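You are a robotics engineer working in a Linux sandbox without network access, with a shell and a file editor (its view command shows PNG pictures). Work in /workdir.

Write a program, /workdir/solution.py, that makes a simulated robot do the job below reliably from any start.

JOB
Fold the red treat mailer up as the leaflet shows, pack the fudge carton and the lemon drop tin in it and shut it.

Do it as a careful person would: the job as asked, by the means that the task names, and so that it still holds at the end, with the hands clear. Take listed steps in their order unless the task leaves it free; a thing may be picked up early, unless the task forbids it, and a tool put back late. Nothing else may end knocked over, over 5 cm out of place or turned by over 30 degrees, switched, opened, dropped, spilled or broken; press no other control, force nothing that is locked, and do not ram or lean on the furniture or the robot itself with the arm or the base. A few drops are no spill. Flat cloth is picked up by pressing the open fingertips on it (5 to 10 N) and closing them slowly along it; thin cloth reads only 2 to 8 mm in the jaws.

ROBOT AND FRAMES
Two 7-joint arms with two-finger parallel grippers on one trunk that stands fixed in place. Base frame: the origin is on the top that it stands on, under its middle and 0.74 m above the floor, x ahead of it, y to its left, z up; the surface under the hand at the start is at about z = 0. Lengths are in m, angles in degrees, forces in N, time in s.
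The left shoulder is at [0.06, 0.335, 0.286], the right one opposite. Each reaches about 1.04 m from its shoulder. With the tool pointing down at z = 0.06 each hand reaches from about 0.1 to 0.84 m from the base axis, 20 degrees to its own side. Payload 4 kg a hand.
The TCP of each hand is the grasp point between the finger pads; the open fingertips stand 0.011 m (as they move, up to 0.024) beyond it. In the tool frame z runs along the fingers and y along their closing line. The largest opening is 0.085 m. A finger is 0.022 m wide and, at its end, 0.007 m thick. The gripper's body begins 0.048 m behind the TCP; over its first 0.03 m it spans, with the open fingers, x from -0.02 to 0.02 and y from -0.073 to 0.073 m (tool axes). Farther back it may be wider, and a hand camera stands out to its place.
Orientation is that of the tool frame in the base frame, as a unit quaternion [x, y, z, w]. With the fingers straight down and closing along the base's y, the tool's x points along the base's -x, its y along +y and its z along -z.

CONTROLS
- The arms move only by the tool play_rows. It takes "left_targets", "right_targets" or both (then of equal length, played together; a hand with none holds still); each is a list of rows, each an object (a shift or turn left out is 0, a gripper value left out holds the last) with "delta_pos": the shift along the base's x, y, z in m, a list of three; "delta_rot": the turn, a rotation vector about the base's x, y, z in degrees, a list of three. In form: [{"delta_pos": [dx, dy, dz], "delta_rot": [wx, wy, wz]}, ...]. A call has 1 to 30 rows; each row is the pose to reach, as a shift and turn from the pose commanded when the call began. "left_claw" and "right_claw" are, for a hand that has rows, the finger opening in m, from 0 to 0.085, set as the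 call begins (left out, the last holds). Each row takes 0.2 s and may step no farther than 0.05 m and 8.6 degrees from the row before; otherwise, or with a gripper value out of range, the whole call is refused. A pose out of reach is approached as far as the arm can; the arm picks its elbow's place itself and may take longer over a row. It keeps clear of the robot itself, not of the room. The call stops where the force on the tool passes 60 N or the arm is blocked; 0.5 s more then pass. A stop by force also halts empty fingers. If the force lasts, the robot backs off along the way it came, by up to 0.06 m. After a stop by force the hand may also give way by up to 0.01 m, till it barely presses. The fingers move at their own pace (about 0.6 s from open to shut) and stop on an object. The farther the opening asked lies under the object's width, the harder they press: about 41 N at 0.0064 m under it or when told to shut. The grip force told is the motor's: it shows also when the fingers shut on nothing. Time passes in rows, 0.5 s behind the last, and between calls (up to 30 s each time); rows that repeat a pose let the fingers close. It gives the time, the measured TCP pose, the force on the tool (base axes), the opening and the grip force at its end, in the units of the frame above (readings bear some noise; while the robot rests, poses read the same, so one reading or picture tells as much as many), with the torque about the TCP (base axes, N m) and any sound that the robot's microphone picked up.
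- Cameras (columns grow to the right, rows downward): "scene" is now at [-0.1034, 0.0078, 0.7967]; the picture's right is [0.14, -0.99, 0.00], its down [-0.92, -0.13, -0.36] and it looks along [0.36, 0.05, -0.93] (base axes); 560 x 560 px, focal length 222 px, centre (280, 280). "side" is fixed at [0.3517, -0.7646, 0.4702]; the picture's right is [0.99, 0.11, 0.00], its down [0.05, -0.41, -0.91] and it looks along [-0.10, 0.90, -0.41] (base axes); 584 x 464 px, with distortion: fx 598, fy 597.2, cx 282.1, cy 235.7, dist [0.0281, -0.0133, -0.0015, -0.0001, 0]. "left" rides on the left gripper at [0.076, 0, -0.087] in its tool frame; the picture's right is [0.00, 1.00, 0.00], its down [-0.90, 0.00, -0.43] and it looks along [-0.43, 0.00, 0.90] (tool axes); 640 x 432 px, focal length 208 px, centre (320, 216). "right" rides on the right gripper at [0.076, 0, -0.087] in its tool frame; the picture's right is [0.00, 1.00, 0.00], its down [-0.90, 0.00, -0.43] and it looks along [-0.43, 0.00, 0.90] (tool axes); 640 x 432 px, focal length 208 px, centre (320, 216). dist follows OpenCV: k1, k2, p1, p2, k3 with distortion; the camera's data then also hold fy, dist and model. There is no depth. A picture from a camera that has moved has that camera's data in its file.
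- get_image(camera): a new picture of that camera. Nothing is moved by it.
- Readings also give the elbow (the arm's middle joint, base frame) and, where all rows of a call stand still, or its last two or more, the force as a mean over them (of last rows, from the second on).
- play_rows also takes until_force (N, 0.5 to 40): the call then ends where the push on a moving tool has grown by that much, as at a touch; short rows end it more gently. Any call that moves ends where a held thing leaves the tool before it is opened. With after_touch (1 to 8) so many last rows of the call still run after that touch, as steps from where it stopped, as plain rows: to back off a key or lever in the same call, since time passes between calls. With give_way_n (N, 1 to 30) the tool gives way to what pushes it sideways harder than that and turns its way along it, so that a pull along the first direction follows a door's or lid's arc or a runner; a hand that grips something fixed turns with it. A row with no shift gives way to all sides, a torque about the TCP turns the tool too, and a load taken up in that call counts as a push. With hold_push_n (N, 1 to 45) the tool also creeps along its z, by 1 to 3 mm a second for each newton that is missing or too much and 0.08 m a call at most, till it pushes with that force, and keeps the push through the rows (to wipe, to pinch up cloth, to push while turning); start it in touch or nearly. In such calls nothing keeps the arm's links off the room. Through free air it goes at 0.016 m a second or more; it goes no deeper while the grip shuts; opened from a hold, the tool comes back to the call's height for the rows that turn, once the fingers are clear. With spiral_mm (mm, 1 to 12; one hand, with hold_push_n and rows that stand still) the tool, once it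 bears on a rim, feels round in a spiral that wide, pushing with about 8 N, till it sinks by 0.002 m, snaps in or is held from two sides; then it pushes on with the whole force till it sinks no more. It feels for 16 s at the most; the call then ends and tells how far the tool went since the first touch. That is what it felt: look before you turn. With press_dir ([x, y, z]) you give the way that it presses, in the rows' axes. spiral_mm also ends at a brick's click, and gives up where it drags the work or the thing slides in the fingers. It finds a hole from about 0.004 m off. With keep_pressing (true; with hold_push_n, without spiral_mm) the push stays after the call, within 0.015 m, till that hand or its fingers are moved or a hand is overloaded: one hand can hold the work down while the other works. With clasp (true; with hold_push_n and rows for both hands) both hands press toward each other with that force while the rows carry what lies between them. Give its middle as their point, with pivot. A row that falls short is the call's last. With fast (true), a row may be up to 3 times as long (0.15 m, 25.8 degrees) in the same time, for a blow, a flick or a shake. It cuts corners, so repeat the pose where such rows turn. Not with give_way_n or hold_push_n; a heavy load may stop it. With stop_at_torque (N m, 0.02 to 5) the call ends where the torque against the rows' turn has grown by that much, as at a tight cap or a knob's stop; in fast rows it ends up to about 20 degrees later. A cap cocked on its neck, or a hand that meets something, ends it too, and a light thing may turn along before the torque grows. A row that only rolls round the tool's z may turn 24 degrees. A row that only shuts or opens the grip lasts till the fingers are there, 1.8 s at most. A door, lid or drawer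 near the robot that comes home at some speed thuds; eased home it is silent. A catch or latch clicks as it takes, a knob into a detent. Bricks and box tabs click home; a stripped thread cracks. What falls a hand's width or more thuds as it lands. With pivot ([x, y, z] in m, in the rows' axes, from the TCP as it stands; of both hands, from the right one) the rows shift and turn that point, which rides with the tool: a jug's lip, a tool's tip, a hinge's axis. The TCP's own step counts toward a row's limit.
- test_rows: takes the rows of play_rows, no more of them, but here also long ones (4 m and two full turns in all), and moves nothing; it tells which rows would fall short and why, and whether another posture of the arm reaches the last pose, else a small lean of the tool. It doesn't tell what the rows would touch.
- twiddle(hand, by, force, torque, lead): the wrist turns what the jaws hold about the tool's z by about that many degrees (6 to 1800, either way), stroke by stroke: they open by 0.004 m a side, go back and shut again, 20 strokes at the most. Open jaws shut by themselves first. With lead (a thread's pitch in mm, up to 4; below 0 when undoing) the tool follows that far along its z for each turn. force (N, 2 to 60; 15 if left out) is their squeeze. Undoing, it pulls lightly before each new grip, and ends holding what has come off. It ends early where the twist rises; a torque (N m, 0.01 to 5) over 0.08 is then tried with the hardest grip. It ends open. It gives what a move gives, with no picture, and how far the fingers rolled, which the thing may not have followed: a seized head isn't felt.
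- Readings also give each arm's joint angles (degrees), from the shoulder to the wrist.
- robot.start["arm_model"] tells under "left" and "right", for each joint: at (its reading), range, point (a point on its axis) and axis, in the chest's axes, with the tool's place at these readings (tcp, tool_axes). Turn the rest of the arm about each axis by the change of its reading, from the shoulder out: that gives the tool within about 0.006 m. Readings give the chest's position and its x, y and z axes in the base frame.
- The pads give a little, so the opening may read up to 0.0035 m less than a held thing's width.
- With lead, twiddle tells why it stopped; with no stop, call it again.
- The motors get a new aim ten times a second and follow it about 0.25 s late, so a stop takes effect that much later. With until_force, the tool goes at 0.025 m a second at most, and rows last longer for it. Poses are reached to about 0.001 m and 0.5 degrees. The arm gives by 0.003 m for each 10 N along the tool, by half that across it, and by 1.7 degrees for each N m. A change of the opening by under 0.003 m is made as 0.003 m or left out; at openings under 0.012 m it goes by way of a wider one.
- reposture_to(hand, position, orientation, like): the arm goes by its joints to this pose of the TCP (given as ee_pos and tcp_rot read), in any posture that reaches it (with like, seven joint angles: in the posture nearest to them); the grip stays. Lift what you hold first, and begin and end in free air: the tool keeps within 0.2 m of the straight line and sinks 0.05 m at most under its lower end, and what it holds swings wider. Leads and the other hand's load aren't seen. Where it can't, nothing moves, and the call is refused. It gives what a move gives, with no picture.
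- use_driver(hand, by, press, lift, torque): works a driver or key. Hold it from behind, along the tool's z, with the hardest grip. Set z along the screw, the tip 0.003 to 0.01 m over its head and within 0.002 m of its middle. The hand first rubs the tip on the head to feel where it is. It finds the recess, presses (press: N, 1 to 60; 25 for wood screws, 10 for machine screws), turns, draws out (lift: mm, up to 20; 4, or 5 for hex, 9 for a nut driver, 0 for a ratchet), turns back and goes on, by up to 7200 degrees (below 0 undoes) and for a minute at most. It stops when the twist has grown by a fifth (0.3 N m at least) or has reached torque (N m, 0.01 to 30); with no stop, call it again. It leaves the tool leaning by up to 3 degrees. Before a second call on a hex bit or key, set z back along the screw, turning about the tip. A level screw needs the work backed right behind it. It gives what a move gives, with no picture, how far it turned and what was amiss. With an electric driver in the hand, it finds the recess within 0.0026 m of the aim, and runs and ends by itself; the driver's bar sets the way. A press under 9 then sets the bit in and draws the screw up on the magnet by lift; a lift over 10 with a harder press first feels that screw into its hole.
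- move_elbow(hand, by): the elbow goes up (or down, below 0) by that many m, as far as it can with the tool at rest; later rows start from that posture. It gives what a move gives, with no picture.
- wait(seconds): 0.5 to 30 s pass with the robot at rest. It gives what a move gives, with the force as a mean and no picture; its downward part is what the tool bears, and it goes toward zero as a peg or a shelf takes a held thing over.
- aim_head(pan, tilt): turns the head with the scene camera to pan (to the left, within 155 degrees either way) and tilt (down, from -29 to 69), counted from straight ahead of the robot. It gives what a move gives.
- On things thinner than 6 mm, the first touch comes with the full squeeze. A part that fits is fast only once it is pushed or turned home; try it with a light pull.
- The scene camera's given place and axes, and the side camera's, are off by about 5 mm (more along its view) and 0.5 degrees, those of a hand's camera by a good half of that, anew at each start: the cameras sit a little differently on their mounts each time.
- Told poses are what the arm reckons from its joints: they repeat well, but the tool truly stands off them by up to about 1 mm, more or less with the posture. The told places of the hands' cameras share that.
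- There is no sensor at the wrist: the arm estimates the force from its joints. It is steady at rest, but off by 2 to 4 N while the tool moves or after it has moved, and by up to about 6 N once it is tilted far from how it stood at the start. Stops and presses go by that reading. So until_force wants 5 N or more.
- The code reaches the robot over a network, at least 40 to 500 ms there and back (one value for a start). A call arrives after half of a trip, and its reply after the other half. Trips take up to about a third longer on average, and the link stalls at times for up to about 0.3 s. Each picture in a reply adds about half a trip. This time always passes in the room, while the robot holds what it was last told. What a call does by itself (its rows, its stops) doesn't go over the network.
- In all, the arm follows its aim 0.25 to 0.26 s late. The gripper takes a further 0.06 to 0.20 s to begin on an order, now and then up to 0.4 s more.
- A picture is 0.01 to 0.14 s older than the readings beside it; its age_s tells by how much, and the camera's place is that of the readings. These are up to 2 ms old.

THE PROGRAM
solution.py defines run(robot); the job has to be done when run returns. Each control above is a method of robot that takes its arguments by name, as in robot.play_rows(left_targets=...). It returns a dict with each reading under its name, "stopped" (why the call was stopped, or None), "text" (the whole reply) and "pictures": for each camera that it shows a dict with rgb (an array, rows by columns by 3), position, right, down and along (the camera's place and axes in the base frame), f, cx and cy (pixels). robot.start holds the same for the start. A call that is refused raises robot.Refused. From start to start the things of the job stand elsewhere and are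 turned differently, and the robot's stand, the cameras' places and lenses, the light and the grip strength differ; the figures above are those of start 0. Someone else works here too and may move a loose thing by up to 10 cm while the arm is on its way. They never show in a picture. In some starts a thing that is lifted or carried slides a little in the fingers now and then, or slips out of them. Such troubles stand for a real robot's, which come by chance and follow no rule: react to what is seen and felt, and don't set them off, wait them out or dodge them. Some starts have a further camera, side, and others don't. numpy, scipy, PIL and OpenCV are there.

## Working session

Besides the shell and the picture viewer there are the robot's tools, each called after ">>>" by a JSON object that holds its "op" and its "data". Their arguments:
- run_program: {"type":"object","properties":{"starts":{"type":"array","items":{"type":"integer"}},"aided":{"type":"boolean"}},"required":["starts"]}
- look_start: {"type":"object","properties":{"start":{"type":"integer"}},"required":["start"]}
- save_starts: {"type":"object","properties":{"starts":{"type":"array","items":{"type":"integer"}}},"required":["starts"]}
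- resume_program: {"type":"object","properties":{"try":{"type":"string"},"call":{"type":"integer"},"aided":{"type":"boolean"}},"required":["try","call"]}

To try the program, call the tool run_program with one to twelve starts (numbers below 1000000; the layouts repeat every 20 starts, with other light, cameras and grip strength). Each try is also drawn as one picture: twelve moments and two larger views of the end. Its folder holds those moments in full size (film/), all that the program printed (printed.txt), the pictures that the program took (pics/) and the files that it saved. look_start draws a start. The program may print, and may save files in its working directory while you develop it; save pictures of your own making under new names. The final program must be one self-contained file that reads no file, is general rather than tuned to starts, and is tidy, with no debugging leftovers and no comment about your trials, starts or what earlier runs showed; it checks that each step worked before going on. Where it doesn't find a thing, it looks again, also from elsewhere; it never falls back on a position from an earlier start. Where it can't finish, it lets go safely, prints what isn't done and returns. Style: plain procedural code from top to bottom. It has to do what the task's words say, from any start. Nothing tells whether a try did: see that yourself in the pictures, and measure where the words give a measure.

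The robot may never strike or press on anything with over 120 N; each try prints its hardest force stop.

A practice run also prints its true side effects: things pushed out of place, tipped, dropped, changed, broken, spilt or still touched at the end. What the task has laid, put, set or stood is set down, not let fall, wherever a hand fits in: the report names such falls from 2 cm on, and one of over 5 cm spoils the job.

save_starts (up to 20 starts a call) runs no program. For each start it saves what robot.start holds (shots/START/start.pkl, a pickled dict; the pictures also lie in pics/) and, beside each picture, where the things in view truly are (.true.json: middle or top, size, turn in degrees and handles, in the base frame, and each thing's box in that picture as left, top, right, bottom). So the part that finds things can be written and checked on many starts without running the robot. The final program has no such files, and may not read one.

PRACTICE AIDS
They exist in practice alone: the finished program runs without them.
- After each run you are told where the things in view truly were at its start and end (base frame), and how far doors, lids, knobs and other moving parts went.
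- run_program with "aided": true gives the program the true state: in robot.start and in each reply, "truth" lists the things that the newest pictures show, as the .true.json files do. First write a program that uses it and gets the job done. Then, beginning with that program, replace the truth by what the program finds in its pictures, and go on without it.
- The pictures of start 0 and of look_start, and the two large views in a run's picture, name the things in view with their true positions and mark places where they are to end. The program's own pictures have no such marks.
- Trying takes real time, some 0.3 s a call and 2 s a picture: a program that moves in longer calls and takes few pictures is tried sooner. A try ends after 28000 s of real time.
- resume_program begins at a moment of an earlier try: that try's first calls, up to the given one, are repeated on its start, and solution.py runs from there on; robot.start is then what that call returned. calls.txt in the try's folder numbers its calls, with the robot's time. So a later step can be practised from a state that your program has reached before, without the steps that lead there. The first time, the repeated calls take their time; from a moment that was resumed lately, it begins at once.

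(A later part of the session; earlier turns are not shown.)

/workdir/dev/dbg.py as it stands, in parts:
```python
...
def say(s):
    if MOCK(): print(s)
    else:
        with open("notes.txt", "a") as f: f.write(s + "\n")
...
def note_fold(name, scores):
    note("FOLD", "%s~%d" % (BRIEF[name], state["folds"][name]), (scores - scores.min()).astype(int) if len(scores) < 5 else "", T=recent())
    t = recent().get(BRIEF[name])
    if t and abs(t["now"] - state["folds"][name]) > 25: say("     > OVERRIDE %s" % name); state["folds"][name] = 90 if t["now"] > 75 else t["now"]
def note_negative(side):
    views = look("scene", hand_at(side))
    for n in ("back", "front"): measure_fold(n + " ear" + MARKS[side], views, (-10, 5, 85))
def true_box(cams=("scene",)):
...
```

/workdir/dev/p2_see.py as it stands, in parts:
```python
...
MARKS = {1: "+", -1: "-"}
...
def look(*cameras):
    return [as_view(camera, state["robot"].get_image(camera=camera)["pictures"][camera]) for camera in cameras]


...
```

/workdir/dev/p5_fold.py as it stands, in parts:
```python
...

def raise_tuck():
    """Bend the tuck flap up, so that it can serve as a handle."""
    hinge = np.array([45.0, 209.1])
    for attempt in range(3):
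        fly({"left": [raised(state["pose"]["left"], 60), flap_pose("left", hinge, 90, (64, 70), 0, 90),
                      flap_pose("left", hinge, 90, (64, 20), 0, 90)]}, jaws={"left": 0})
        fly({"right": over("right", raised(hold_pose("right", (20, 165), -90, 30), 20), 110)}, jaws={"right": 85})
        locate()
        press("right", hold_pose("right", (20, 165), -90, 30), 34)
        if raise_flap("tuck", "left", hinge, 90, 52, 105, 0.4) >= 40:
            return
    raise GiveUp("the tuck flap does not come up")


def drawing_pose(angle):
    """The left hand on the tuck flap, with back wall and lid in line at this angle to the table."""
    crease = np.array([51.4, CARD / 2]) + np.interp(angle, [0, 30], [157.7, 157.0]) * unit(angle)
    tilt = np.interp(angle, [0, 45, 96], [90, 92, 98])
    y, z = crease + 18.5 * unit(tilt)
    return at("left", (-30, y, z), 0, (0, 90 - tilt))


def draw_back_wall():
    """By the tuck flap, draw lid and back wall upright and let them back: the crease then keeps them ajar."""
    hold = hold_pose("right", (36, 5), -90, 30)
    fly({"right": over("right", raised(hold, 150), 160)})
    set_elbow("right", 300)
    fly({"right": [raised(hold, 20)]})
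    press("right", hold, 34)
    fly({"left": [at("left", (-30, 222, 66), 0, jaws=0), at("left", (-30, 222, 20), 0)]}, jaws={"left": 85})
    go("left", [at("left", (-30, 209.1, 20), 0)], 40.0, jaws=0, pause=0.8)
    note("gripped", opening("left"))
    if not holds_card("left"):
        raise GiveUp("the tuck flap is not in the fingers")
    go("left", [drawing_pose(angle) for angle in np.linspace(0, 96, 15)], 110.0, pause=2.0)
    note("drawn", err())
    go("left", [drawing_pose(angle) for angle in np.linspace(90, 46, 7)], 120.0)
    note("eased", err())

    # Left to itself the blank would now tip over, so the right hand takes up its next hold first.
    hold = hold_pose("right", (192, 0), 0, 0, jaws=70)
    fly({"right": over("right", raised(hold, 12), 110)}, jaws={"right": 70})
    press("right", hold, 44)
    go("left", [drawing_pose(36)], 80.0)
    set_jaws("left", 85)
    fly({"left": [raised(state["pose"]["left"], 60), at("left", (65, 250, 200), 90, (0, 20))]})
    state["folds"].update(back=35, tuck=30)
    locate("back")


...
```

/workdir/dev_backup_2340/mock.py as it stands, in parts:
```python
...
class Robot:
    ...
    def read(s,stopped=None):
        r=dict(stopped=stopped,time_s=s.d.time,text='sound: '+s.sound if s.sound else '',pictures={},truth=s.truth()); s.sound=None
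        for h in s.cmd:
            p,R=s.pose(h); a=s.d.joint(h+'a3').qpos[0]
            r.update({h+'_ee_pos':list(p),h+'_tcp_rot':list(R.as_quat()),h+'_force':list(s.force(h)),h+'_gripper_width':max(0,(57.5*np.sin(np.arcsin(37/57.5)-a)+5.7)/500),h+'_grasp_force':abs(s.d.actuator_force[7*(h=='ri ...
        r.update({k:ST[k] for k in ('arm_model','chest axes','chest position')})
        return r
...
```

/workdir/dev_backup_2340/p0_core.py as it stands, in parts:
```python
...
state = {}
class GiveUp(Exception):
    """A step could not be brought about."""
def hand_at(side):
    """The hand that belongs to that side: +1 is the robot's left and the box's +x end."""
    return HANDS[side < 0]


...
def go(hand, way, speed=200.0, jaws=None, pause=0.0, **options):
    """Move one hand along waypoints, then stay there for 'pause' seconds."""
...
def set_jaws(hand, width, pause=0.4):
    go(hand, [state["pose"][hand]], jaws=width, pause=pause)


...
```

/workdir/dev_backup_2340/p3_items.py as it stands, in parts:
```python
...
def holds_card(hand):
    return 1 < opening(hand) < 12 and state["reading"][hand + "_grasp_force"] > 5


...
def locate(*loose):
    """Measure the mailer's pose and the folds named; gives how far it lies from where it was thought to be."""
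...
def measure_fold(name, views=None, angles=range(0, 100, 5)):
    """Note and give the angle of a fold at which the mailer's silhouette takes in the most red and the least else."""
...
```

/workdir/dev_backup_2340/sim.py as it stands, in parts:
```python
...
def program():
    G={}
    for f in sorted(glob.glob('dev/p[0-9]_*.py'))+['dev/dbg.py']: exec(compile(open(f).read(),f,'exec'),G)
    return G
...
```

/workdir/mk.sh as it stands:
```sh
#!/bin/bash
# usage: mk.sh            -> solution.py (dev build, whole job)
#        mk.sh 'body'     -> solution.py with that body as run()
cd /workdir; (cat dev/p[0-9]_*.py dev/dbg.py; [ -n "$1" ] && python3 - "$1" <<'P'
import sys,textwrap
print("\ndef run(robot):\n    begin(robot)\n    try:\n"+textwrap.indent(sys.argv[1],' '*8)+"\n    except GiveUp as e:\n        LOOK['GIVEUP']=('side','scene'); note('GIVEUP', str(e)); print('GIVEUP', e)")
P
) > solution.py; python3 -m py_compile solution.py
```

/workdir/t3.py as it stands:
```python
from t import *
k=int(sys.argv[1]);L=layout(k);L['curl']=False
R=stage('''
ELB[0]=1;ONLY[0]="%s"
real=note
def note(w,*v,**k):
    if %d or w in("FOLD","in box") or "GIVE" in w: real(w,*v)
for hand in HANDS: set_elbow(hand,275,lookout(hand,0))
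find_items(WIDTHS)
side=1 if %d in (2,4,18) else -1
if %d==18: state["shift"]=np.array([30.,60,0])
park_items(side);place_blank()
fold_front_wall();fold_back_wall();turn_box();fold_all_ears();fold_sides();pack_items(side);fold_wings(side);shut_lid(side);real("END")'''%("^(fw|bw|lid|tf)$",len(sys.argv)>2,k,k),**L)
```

```bash
cd /workdir && python3 - <<'E'
p='dev/p5_fold.py';s=open(p).read()
s=s.replace('''    """By the tuck flap, draw lid and back wall upright and let them back: the crease then keeps them ajar."""
''','''    """By the tuck flap, draw lid and back wall upright and let them back; gives whether they then stay ajar."""
''')
s=s.replace('''    if not holds_card("left"):
        raise GiveUp("the tuck flap is not in the fingers")
    go("left", [drawing_pose(angle) for angle in np.linspace(0, 96, 15)], 110.0, pause=2.0)
''','''    if not holds_card("left"):
        set_jaws("left", 85)
        return False
    go("left", [drawing_pose(angle) for angle in np.linspace(0, 96, 15)], 110.0, pause=2.0)
''')
s=s.replace('''    state["folds"].update(back=35, tuck=30)
    locate("back")
''','''    state["folds"].update(tuck=30)
    measure_fold("back", look("scene"), range(0, 55, 5))
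    locate("back")
    return state["folds"]["back"] > 24
''')
s=s.replace('''    raise_tuck()
    draw_back_wall()
    hinge = np.array([76.0, 51.4])
''','''    for attempt in range(3):
        raise_tuck()
        if draw_back_wall():
            break
    else:
        raise GiveUp("the back wall does not come up")
    hinge = np.array([76.0, 51.4])
''')
open(p,'w').write(s)
p='dev/dbg.py';s=open(p).read()
s=s.replace('''say("     > OVERRIDE %s" % name); state["folds"][name] = 90 if t["now"] > 75 else t["now"]''','''say("     > WRONG %s" % name)''')
s=s.replace('''    for n in ("back", "front"): measure_fold(n + " ear" + MARKS[side], views, (-10, 5, 85))''','''    pass''').replace('''    views = look("scene", hand_at(side))
    pass''','''    pass''')
open(p,'w').write(s)
E
grep -n "note_negative" dev/*.py; sed -i '/note_negative(side)$/d' dev/p5_fold.py; sed -n 110,214p dev/p3_items.py; cat dev/p4_place.py dev/p6_shut.py
```

```text
dev/dbg.py:58:def note_negative(side):
dev/p5_fold.py:282:    note_negative(side)


def choose_side(view):
    """The side of the robot where the items will wait, and how far to shift the work away from anything near."""
    if bare_share(view, -1) < 0.4:
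        return 1, np.array([30.0, 60.0, 0.0])
    left = sum(place[1] for place in state["items"].values()) > 100 and bare_share(view, 1) > 0.4
    return 1 if left else -1, np.zeros(3)


# ---------------------------------------------------------------- picking up the items

def item_pose(hand, name, place, turn, pitch, roll=0.0):
    """Jaws astride an item on the table, the hand leaning toward its camera side and across that."""
    level = 3 + 11 * unit(pitch)[1] + 28 * abs(unit(roll)[1])
    return at(hand, (0, 0, level), turn, turned((pitch, roll), turn), WIDTHS[name], frame=(*place[:2], 0))


def reach_for(hand, name, place):
    """The hand's turn, pitch and roll at an item: it leans away from its shoulder as far as the arm needs."""
    bearing = np.degrees(np.arctan2(*(place[:2] - SHOULDERS[hand][:2])[::-1]))
    along = bearing / 2 + wrap(2 * place[2] - bearing) / 2
    turns = [bearing] if name == "tin" else [along, along - 180 * np.sign(along - bearing)]

    def room(grip):
        pose = item_pose(hand, name, place, *grip)
        wrist = pose[:3] + orientation(pose).apply([0, 0, -310])
        return min(np.linalg.norm(wrist - SHOULDERS[hand]) - 272, wrist[0] - 60, 0)
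    return max(((turn, pitch, 0.8 * max(pitch - 30, 0) * unit(bearing - turn)[1])
                for turn in turns for pitch in range(0, 43, 3)), key=room)


def pick(hand, name):
    """Grip an item where the hand's own camera sees it; gives the hand's pitch, or None if the box is in the way."""
    for attempt in range(6):
        if hemmed_in(name):
            return None
        place = state["items"][name]
        turn, pitch, roll = reach_for(hand, name, place)
        hover = raised(item_pose(hand, name, place, turn, pitch, roll), 50)
        fly({hand: over(hand, hover, 120)}, jaws={hand: 80})
        seen = item_near(*look(hand), name, place)
        if seen is None:
            find_items([name], [hand])
            continue
        state["items"][name], spin = seen, wrap(2 * (seen[2] - turn)) / 2 * (name == "carton")
        if np.linalg.norm(seen[:2] - place[:2]) > 20 or abs(spin) > 20:
            continue
        pose = item_pose(hand, name, seen, turn + spin, pitch, roll)
        pose[3] = hover[3] + spin
        fly({hand: [raised(pose, 20)]}, 100.0)
        if go(hand, [pose], 25.0, until_force=15):
            set_jaws(hand, 0, 0.6)
            note("picked", opening(hand), pitch, roll, err(hand))
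            if 12 < opening(hand) < WIDTHS[name] + 5:
                return pitch
            set_jaws(hand, 80)
    raise GiveUp("the %s does not come into the fingers" % name)


def carry(hand, way, speed=200.0, **options):
    """Take what the hand holds along waypoints; False if it has slipped out."""
    done = play({hand: in_rows(state["pose"][hand], way, speed)}, {}, carrying=True, **options)
    held = "left the tool" not in (state["reading"]["stopped"] or "") and opening(hand) > 12
    if held and not done and not options:
        raise GiveUp("the %s hand was stopped: %s" % (hand, state["reading"]["stopped"]))
    return held


def set_down(hand, name, way, pose):
    """Carry the held item along a way, lower it to a pose until it touches, and let go; False if it slipped out."""
    held = carry(hand, way + [raised(pose, 12)]) and carry(hand, [raised(pose, -4)], 20.0, until_force=9)
    here = state["pose"][hand]
    state["items"][name] = (here[:3] + orientation(here).apply([0, 0, 14])) * (1, 1, 0) + (0, 0, here[3])
    note("lowered" if held else "SLIPPED", err(hand))
    go(hand, [raised(here, 2)], 20.0, jaws=WIDTHS[name] + 6, pause=0.4)
    return held


def parking_spot(name, lane):
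    """A spot in the lane that is clear of the other item and of the blank."""
    other = state["items"]["tin" if name == "carton" else "carton"][:2]
    blank = np.vstack([points[:, :2] for points, normal in sheets("mailer", state["box"], {})])
    places = (440, 465, 335, 310) if name == "carton" else (335, 310, 440, 465, 280, 490)
    spots = [np.array([x, lane + np.sign(lane) * out, 0]) for out in (0, 40) for x in places]
    return max(spots, key=lambda spot: min(np.linalg.norm(spot[:2] - other) - 92,
                                           np.linalg.norm(spot[:2] - blank, axis=1).min() - 55, 0))


def park_items(side):
    """Set the items aside, out of the way of the folding and near the hand that will pack them."""
    hand, lane = hand_at(side), side * 320.0 + 0.7 * state["shift"][1]
    for attempt in range(10):
        astray = [name for name, (x, y, _) in state["items"].items() if side * (y - lane) < -20 or not 265 < x < 505]
        if not astray:
            return
        name = astray[0]
        if side * state["items"][name][1] < 50:
            fly({hand_at(-side): [np.array([370.0, state["items"][name][1] - 210 * side, 330.0, 0.0, 0.0, 0.0])]})
        pitch, spot = pick(hand, name), parking_spot(name, lane)
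        pose = item_pose(hand, name, spot, reach_for(hand, name, spot)[0], pitch)
        up, across, _ = over(hand, pose, pose[2] + 28)
        set_down(hand, name, [up, up + (across - up) * (0.4, 0.4, 0, 0, 0, 0), across], pose)
        find_items(WIDTHS)
    raise GiveUp("the items cannot be set aside")

# ---------------------------------------------------------------- bringing the flat blank into place

WALLS_POSE = np.array([285.0, -105.0, 0.0])     # lid to the left: front and back wall face the two arms
SIDES_POSE = np.array([415.0, 0.0, 90.0])       # lid toward the robot: each arm faces one end
TURNING_SPOT = np.array([280.0, 0.0])           # the blank can make a full turn about here
ROBOT_FEET = np.array([[0.0, 0.0], [55.0, 0.0], [60.0, 330.0], [60.0, -330.0]])
# Pairs of inside corners of the blank's outline: a fingertip in each, and it cannot get away.
CAGES = [np.array(pair) for side in (1.0, -1.0) for pair in (
    [(137 * side, 53), (-137 * side, -53)], [(82 * side, 202), (-137 * side, -53)])]


def room_for(hand, poses):
    """Least margin to the robot's feet, the elbow's fold and the wrist's stops, up to the first pose without any."""
    margins = []
    for pose in poses:
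        parts = pose[:3] + orientation(pose).apply([(0, 0, -60), (0, 55, -60), (0, -55, -60), (85, 0, -100),
                                                    (-25, 0, -100), (0, 0, -310)])
        margin = min(np.linalg.norm(parts[:5, None, :2] - ROBOT_FEET, axis=2).min() - 72,
                     np.linalg.norm(parts[5] - SHOULDERS[hand]) - 258, 150 - abs(pose[3] - TURN_FROM[hand] - 180))
        if margin < 0:
            break
        margins.append(margin)
    return np.array(margins)


def blank_way(start):
    """Poses of the blank on its way: clear of the robot's feet, round, and on to where the walls are folded."""
    start = np.r_[start[:2], wrap(start[2])]
    turning = np.linspace(start[2], 0, int(abs(start[2]) / 6) + 2) if abs(start[2]) > 12 else []
    outline = np.vstack([panel[1] for panel in PANELS.values()])
    knots = [np.r_[TURNING_SPOT - (turned(outline, yaw).min(0) + turned(outline, yaw).max(0)) / 2, yaw] + state["shift"]
             for yaw in turning]
    knots = [start, *knots, WALLS_POSE + state["shift"]]
    if knots[1][0] > start[0] + 10:
        knots.insert(1, np.r_[knots[1][0], start[1:]])
    way = [start]
    for a, b in zip(knots, knots[1:]):
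        count = int(max(np.linalg.norm(b[:2] - a[:2]) / 22, abs(b[2] - a[2]) / 6)) + 1
        way += [a + (b - a) * (i + 1) / count for i in range(count)]
    return way


def nook_pose(hand, grip, box, gap=0.0, z=0.0):
    """Shut fingers leaning into an inside corner of the blank, 'gap' clear of both its edges."""
    corner, quarter, lean = grip
    out = np.sign(corner)
    nose = -np.round([out @ unit(quarter), out @ unit(quarter - 90)]) * (11, 7)
    pose = at(hand, (*(corner + out * (gap + 0.5)), z), quarter, -out * lean, nose=nose, frame=box)
    pose[3] = quarter + box[2]
    return pose


def best_cage(way):
    """The pair of corners, and the hands' turns in them, that takes the blank farthest along its way."""
    options = []
    for pair in CAGES + [pair[::-1] for pair in CAGES]:
        across = np.degrees(np.arctan2(*(pair[0] - pair[1])[::-1]))
        usable = way[:np.argmin([abs(wrap(box[2] + across - 90)) < 82 for box in way] + [False])]
        if len(usable) < 2:
            continue
        best = {}
        for hand, corner in zip(HANDS, pair):
            scores = []
            first = int(round((TURN_FROM[hand] - way[0][2]) / 90)) * 90
            for quarter in range(first, first + 361, 90):
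                # Leaning far along the jaws' line, the fingers' backs would rest on the card.
                for lean, cost in (((9, 9), 0), ((20, 1), 100), ((1, 10), 100)):
                    grip = corner, quarter, lean[::-1] if quarter % 180 else lean
                    margins = room_for(hand, (nook_pose(hand, grip, box) for box in usable))
                    scores.append((len(margins), np.minimum(margins, 60).sum() / max(len(margins), 1) - cost, grip))
            best[hand] = max(scores, key=lambda score: score[:2])
        options.append((min(best[hand][0] for hand in HANDS), sum(best[hand][1] for hand in HANDS),
                        {hand: best[hand][2] for hand in HANDS}))
    reach, _, grips = max(options, key=lambda option: option[:2], default=(0, 0, None))
    if reach < 2:
        raise GiveUp("the hands cannot get at the blank's corners")
    return way[:reach], grips


def shove_blank():
    """Cage the blank between two fingertips on the table and take it as far along its way as they can."""
    way, grips = best_cage(blank_way(state["box"]))

    def both(box, gap, z):
        return {hand: nook_pose(hand, grips[hand], box, gap, z) for hand in HANDS}
    fly({hand: over(hand, pose, 90) for hand, pose in both(way[0], 10, 15).items()}, jaws=dict.fromkeys(HANDS, 0))
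    if locate() > 7:
        return
    note("cage", len(way), str({h: (*g[0].astype(int).tolist(), *g[1:]) for h, g in grips.items()}), way[-1])
    steps = [both(way[0], 10, z) for z in (7, 1, -1.2)] + [both(way[0], gap, -1.2) for gap in (6, 2, 1)]
    steps += [both(box, 1, -1.2) for box in way[1:]] + [both(way[-1], gap, -1.2) for gap in (1, 0.5, 0.5, 4, 6)]
    steps += [both(way[-1], 6, z) for z in (10, 50)]
    together({hand: [step[hand] for step in steps] for hand in HANDS})
    state["box"] = way[-1]
    note("shoved", err())
    fly({hand: [pose] for hand, pose in both(way[-1], 6, 70).items()})


def place_blank():
    """Shove the blank until it lies where its walls can be folded."""
    for attempt in range(8):
        locate()
        off = state["box"] - WALLS_POSE - state["shift"]
        if np.hypot(*off[:2]) < 12 and abs(wrap(off[2])) < 4:
            state["box"][2] = wrap(state["box"][2])
            for hand in HANDS:
                set_elbow(hand, 275, lookout(hand))
            return
        shove_blank()
    raise GiveUp("the blank does not come to its place")


# ---------------------------------------------------------------- packing

# Where each item is to lie along the box, toward the packing hand's end, and the marks it has to keep between.
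BERTHS = {"carton": (27.0, -23.5, 77.5), "tin": (-49.5, -77.5, -16.0)}


def put_in(side, name):
    """That end's hand fetches an item and sets it down in the box, while the other bends the lid out of its way."""
    hand, x = hand_at(side), side * BERTHS[name][0]
    while hemmed_in(name):
        if side * (state["box"] - state["shift"])[1] < -60:
            raise GiveUp("the %s lies too near the box to be picked up" % name)
        slide_box(-side, state["box"] - state["shift"] - (0, 60 * side, 0))
    move_lid(-side, 89.5, 64, 1)
    pitch = pick(hand, name)
    if pitch is not None:
        way = [at(hand, (along, 1, z), 90 - 90 * side, (pitch * side, 0), jaws=WIDTHS[name])
               for along, z in ((175 * side, 40), (160 * side, 108), (x, 108), (x, 30), (x, 8 + pitch / 5))]
        set_down(hand, name, [raised(state["pose"][hand], 30)] + way[:-1], way[-1])


def items_in_box(side):
    """From above, the places of the items that lie in the box, in its frame."""
    hand = hand_at(side)
    fly({hand: over(hand, at(hand, (15 * side, -30, 160), -90), 184)})
    move_lid(-side, 89.5, 90)
    locate()
    view, = look(hand)
    seen = {name: item_near(view, "packed " + name, state["box"], 62) for name in BERTHS}
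    places = {name: seen_from_box(place) for name, place in seen.items() if place is not None}
    note("in box", *places.values())
    return {name: place for name, place in places.items() if (np.abs(place[:2]) < (84, 48)).all()}


def in_its_berth(side, name, place):
    """Whether an item at this place is clear of the other's berth and of the lid's flaps to come."""
    along, across = ((place[:2] + turned(ITEMS[name][0], place[2])) * (side, 1)).T
    return along.min() > BERTHS[name][1] and along.max() < BERTHS[name][2] and across.min() > -43


def drag_item(side, name, place):
    """Shift an item on the box's floor to its berth by pressing the fingertips on its top."""
    hand = hand_at(side)
    shift = np.array([side * BERTHS[name][0] - place[0], max(-place[1], 0)])

    def on_top(z):
        return at(hand, (place[0], np.clip(place[1] - 5, -15, 4), z), 90 - 90 * side)
    move_lid(-side, 89.5, 64, 1)
    fly({hand: [on_top(150), on_top(70)]}, jaws={hand: 0})
    press(hand, on_top(CARD + 18), 10)
    end = state["pose"][hand] + np.r_[turned(shift, state["box"][2]), 0, 0, 0, 0]
    go(hand, [end], 15.0, pause=0.4)
    note("dragged", err(hand))
    fly({hand: [raised(end, 50)]}, 60.0)


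def pack_items(side):
    hand, places, tried = hand_at(side), {}, set()
    hold_lid(-side, 89.5, 90)
    fly({hand: [outside(side, -20, 100, 0, 170)]})
    slide_box(-side, SIDES_POSE + (0, 50 * side, 25 * side))
    for attempt in range(12):
        astray = [name for name in BERTHS if name not in places or not in_its_berth(side, name, places[name])]
        if not astray:
            fly({hand: over(hand, outside(side, -20, 100, 10, 170), 150)})
            return
        name = astray[0]
        if name in places:
            drag_item(side, name, places[name])
        else:
            if name in tried:
                find_items([name], [hand])
            tried.add(name)
            put_in(side, name)
        places = items_in_box(side)
    raise GiveUp("the items do not come to lie flat in the box")


# ---------------------------------------------------------------- the lid's wings

LID_HINGE = np.array([51.4, 59.6])


def wing_pose(side, angle, clear=0.0):
    """Shut fingers on the outer face of a lid wing that is folded by this angle."""
    lean = (np.interp(angle, [30, 110], [35, 50]) * side, np.interp(angle, [0, 110], [0, -22]))
    along, normal = np.r_[unit(-angle) * (side, 1), 0], np.r_[unit(90 - angle) * (side, 1), 0]
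    facing = orientation([0, 0, 0, 90 - 90 * side, *lean]).inv().apply(normal)
    thick = max(np.abs(facing[:2]) @ (11, 7), np.abs(facing[:2]) @ (10, 12) + 6.5 * facing[2])
    spot = np.interp(angle, [40, 100, 150], [36, 27, 32]) * along + (thick + CARD / 2 + clear) * normal
    return at(hand_at(side), spot + (82.0 * side, 51.4, 103), 90 - 90 * side, lean)


def fold_wing(side):
    """Sweep the wing round, well past square, so that it springs back to square; the other hand holds the lid."""
    hand, name = hand_at(side), "wing" + MARKS[side]
    for attempt in range(3):
        move_lid(-side, 89.5, 90, 4)
        fly({hand: [outside(side, 30, 106, 30, 165), outside(side, 78, 106, 30, 165), wing_pose(side, 0, 16)]},
            jaws={hand: 0})
        go(hand, [wing_pose(side, angle) for angle in np.linspace(0, 162, 14)], 70.0, pause=3.0)
        note("wing", err(hand))
        fly({hand: [wing_pose(side, 130), wing_pose(side, 105), wing_pose(side, 80, 8), outside(side, 20, 106, 30, 165)]},
            150.0)
        move_lid(-side, 89.5, 90)
        if measure_fold(name, look("scene"), (0, 30, 90)) == 90:
            return
        locate()
    raise GiveUp("a wing of the lid does not stay folded in")


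def straighten_tuck(side):
    """Push the tuck flap upright, out of the way of a grip on the lid from above."""
    hand = hand_at(side)
    way = [at(hand, (15 * side, *(LID_HINGE + (-9, 99.7) + 36 * unit(angle))), 90 - 90 * side, (20 * side, -35))
           for angle in (180, 150, 120, 100, 82)]
    fly({hand: [outside(side, -35, 165, 25, 150), way[0]]})
    go(hand, way, 60.0, pause=1.0)
    fly({hand: way[2::-2]})
    state["folds"]["tuck"] = 25
    note("straight")


def fold_wings(side):
    slide_box(-side, SIDES_POSE + (0, -20 * side, 0))
    fold_wing(side)
    straighten_tuck(side)
    hold_lid(side, 89.5, 90, TOP)
    let_lid_go(-side)
    slide_box(side, SIDES_POSE + (0, 20 * side, 0))
    fold_wing(-side)


# ---------------------------------------------------------------- shutting

def tuck_pose(hand, lid, fold, reach):
    """Shut fingers on the tuck flap, 'reach' from its crease; the lid stands at 90 and is shut at 180."""
    spot = LID_HINGE + 99.7 * unit(lid) + CARD / 2 * unit(lid + fold - 90) + reach * unit(lid + fold)
    return at(hand, (0, *spot), -90, (0, -np.interp(fold, [30, 100], [28, 42])), nose=(-11, 0))


def hinge_pose(side, lean, away=0.0):
    """Shut fingers against the back wall; as the hand rocks forward, its knuckle takes the lid down."""
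    y = np.interp(lean, [0, 30], [52.5, 54.0]) + away + 21 * np.tan(np.radians(max(-lean, 0)))
    tip = np.array([y, 40.0]) - 6.5 * unit(90 - lean)
    return at(hand_at(side), (0, *tip), 90 - 90 * side, (0, lean), nose=(0, 11.8 * side))


def press_lid_home(hand):
    """Press on the lid's front edge until the flaps have settled, and draw the hand back."""
    pose = at(hand, (0, -47, 60.5), -90)
    if go(hand, [raised(pose, 3)], 25.0, until_force=20) and press(hand, pose, 12):
        go(hand, [state["pose"][hand]], pause=6.0)
    note("home", err())
    fly({hand: [at(hand, (0, -47, 110), -90), at(hand, (0, -140, 190), -90), lookout(hand)]})


def lower_lid(side):
    """That end's hand backs the box and lowers the lid while the other guides the tuck flap in."""
    back, front = hand_at(side), hand_at(-side)

    def before(y, z, lean=42):
        return at(front, (0, y, z), -90, (0, -lean), nose=(-11, 0))
    fly({back: [at(back, (50 * side, 150, 215), 90 - 90 * side, (10 * side, 25)), raised(hinge_pose(side, 38, 45), 50),
                hinge_pose(side, 38, 12)],
         front: [before(-130, 200, 20), before(-95, 80), before(-66, 44)]}, jaws={back: 0, front: 0})
    together({back: [hinge_pose(side, 38, away) for away in (8, 4, 0)], front: [before(y, 44) for y in (-62, -58, -54)]})
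    note("backed", err())
    go(back, [hinge_pose(side, lean) for lean in (28, 18, 8, 0, -6, -13)], 50.0)
    note("lowered", err())

    # The tuck flap is bent under until its edge hangs inside the front wall, and then goes down with the lid.
    way = [tuck_pose(front, 142, fold, 40) for fold in (10, 30, 50, 65, 80, 95, 108, 120)]
    fly({front: [before(-100, 60), before(-115, 150, 30), raised(way[0], 15)]})
    go(front, way, 50.0)
    note("guided", err())
    steps = (-17, 146, 120, 37), (-21, 150, 119, 33), (-25, 154, 117, 27), (-28, 157, 114, 23), (-28, 157, 114, 23)
    together({back: [hinge_pose(side, step[0]) for step in steps], front: [tuck_pose(front, *step[1:]) for step in steps]})
    note("entered", err())

    fly({front: [before(-62, 80), before(-66, 112), before(-40, 114)]}, 120.0)
    go(front, [before(-36, 98)], 40.0)
    together({front: in_rows(state["pose"][front], [before(-37, 88, 30), at(front, (0, -47, 72), -90)], 100.0, 10),
              back: [hinge_pose(side, lean) for lean in np.linspace(-26, 20, 10)]})
    press_lid_home(front)
    fly({back: [hinge_pose(side, 20, 20), at(back, (0, 150, 170), 90 - 90 * side, (0, 10)), lookout(back)]})


def shut_lid(side):
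    """Turn the box so that one arm is behind it and one before it, and shut it."""
    fly({hand_at(-side): [outside(-side, 0, 235, 0, 160)]})
    slide_box(side, np.array([395.0, 15 * side, 90 - 90 * side]))
    move_lid(side, 89.5, 97)
    let_lid_go(side)
    state["folds"].update(lid=0, tuck=20)
    for attempt in range(4):
        if state["folds"]["lid"] < 65:
            locate("lid", "tuck")
            lower_lid(side)
        else:
            locate("lid")
            fly({hand_at(-side): [at(hand_at(-side), (0, -47, 110), -90)]})
            press_lid_home(hand_at(-side))
        state["folds"].update(tuck=90)
        if measure_fold("lid", angles=range(0, 96, 3)) >= 86:
            return
        state["folds"].update(tuck=90 if state["folds"]["lid"] >= 65 else 60)
    raise GiveUp("the lid does not stay shut")
```

```bash
cd /workdir && ./mk.sh && timeout 250 python3 t3.py 3 | tail -12
```

```text
 342 #0 FOLD floor 9 | off -0.3 2.3 -0.1 tilt 9 bw=78 fw=85 lid=6 tf=52 || Lpada~rlw:5 Lpadb~rlw:5 Rpada~llw:7 Rpadb~llw:7 Lwrist~WIDE:5 Rwrist~WIDE:4 Rq4~LIMIT:1 E l171..238 q6>53 r157..213 q6>59
 360 #0 FOLD outer+ 50.0 | off 1.2 0.4 0.0 tilt 0 bw=87 fw=85 lid=5 tf=52 || Lwrist~WIDE:7 Rpada~llw:8 Rpadb~llw:6 Lbka~riwtab:1 Lbka~riw:1 Lpada~riw:2 Lpadb~riw:3 Lbkb~riw:3 Lpadb~riwtab:1 E l56..248 q6>54 r179..203 q6>59
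 461 #0 in box [ -26.8    9.1 -180.2] [-279.5  -30.7 -103.4] | off 0.0 0.0 0.0 tilt 0 f(-27 9 z12 a-0) bw=81 fw=86 lid=9 tf=51 || Rpada~llw:8 Rpadb~llw:7 Lpada~riwtab:1 Lpadb~row:18 Lpada~riw:29 Lpada~rwt:7 Lpadb~rwt:13 Rpadb~liwtab:1 Rpada~low:21 Rpadb~liw:28 Rpadb~lwt:5 Rpada~lwt:15 Lwrist~WIDE:8 Lpada~rlw:5 Lpadb~rlw:6 Rpada~carton:14 Rpadb~carton:15 Rfolb~fw:1 Rcoupb~fw:1 E l65..251 q6>58 r-16..236 q6>33
 484 #0 in box [ -26.2   10.4 -180.3] [ 5.040e+01  1.000e-01 -2.214e+02] | off 0.0 0.0 0.0 tilt 0 f(-26 10 z12 a-0) l(50 0 z12 a-41) bw=81 fw=85 lid=8 tf=51 || Lpada~rlw:5 Lpadb~rlw:5 Rpada~tin:13 Rpadb~tin:13 Rfolb~fw:5 E l152..188 q6>62 r-27..255 q6>16
 504 #0 FOLD wing- 87.3 | off 0.6 0.1 0.0 tilt 0 f(-31 8 z12 a-4) l(44 -11 z12 a-48) bw=81 fw=85 lid=8 tf=50 || Lpada~rlw:5 Lpadb~rlw:6 Rbkb~llw:2 Rpadb~llw:3 Rpada~llw:7 E l157..196 q6>61 r105..191 q6>50
 534 #0 FOLD wing+ 85.5 | off -0.4 1.6 -0.2 tilt 2 f(-32 7 z14 a-4) l(42 -12 z15 a-49) bw=81 fw=85 lid=10 || Lpada~rlw:7 Lpadb~rlw:6 Rbka~tf:3 Rlinkb~tf:5 Lbka~rlw:2 E l186..242 q6>56 r94..215 q6>53
 573 #0 FOLD lid 78.7 | off -0.1 -0.4 -0.1 tilt 0 f(-36 4 z12 a-5) l(36 -20 z12 a-53) bw=87 fw=83 lid=79 tf=93 || Rlinkb~tf:3 Rcoupb~lid:5 Rbkb~bw:5 Rfolb~lid:7 E l43..275 q6>48 r-23..280 q6>34
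 582 #0 FOLD lid 79.9 | off -0.0 0.5 0.1 tilt 0 f(-36 4 z12 a-5) l(36 -20 z12 a-53) bw=86 fw=82 lid=80 tf=92 ||  E l43..274 q6>56
 590 #0 FOLD lid 80.4 | off -0.0 0.8 0.1 tilt 0 f(-36 4 z12 a-5) l(36 -20 z12 a-53) bw=86 fw=82 lid=80 tf=91 ||  E l39..272 q6>57
 599 #0 FOLD lid 79.9 | off 0.1 1.9 0.5 tilt 0 f(-36 3 z12 a-5) l(36 -21 z12 a-54) bw=85 fw=82 lid=80 tf=90 ||  E l35..271 q6>58
 599 #0 GIVEUP the lid does not stay shut  | off 0.1 1.9 0.5 tilt 0 f(-36 3 z12 a-5) l(36 -21 z12 a-54) bw=85 fw=82 lid=80 tf=90 ||  E 
real 84 s
```

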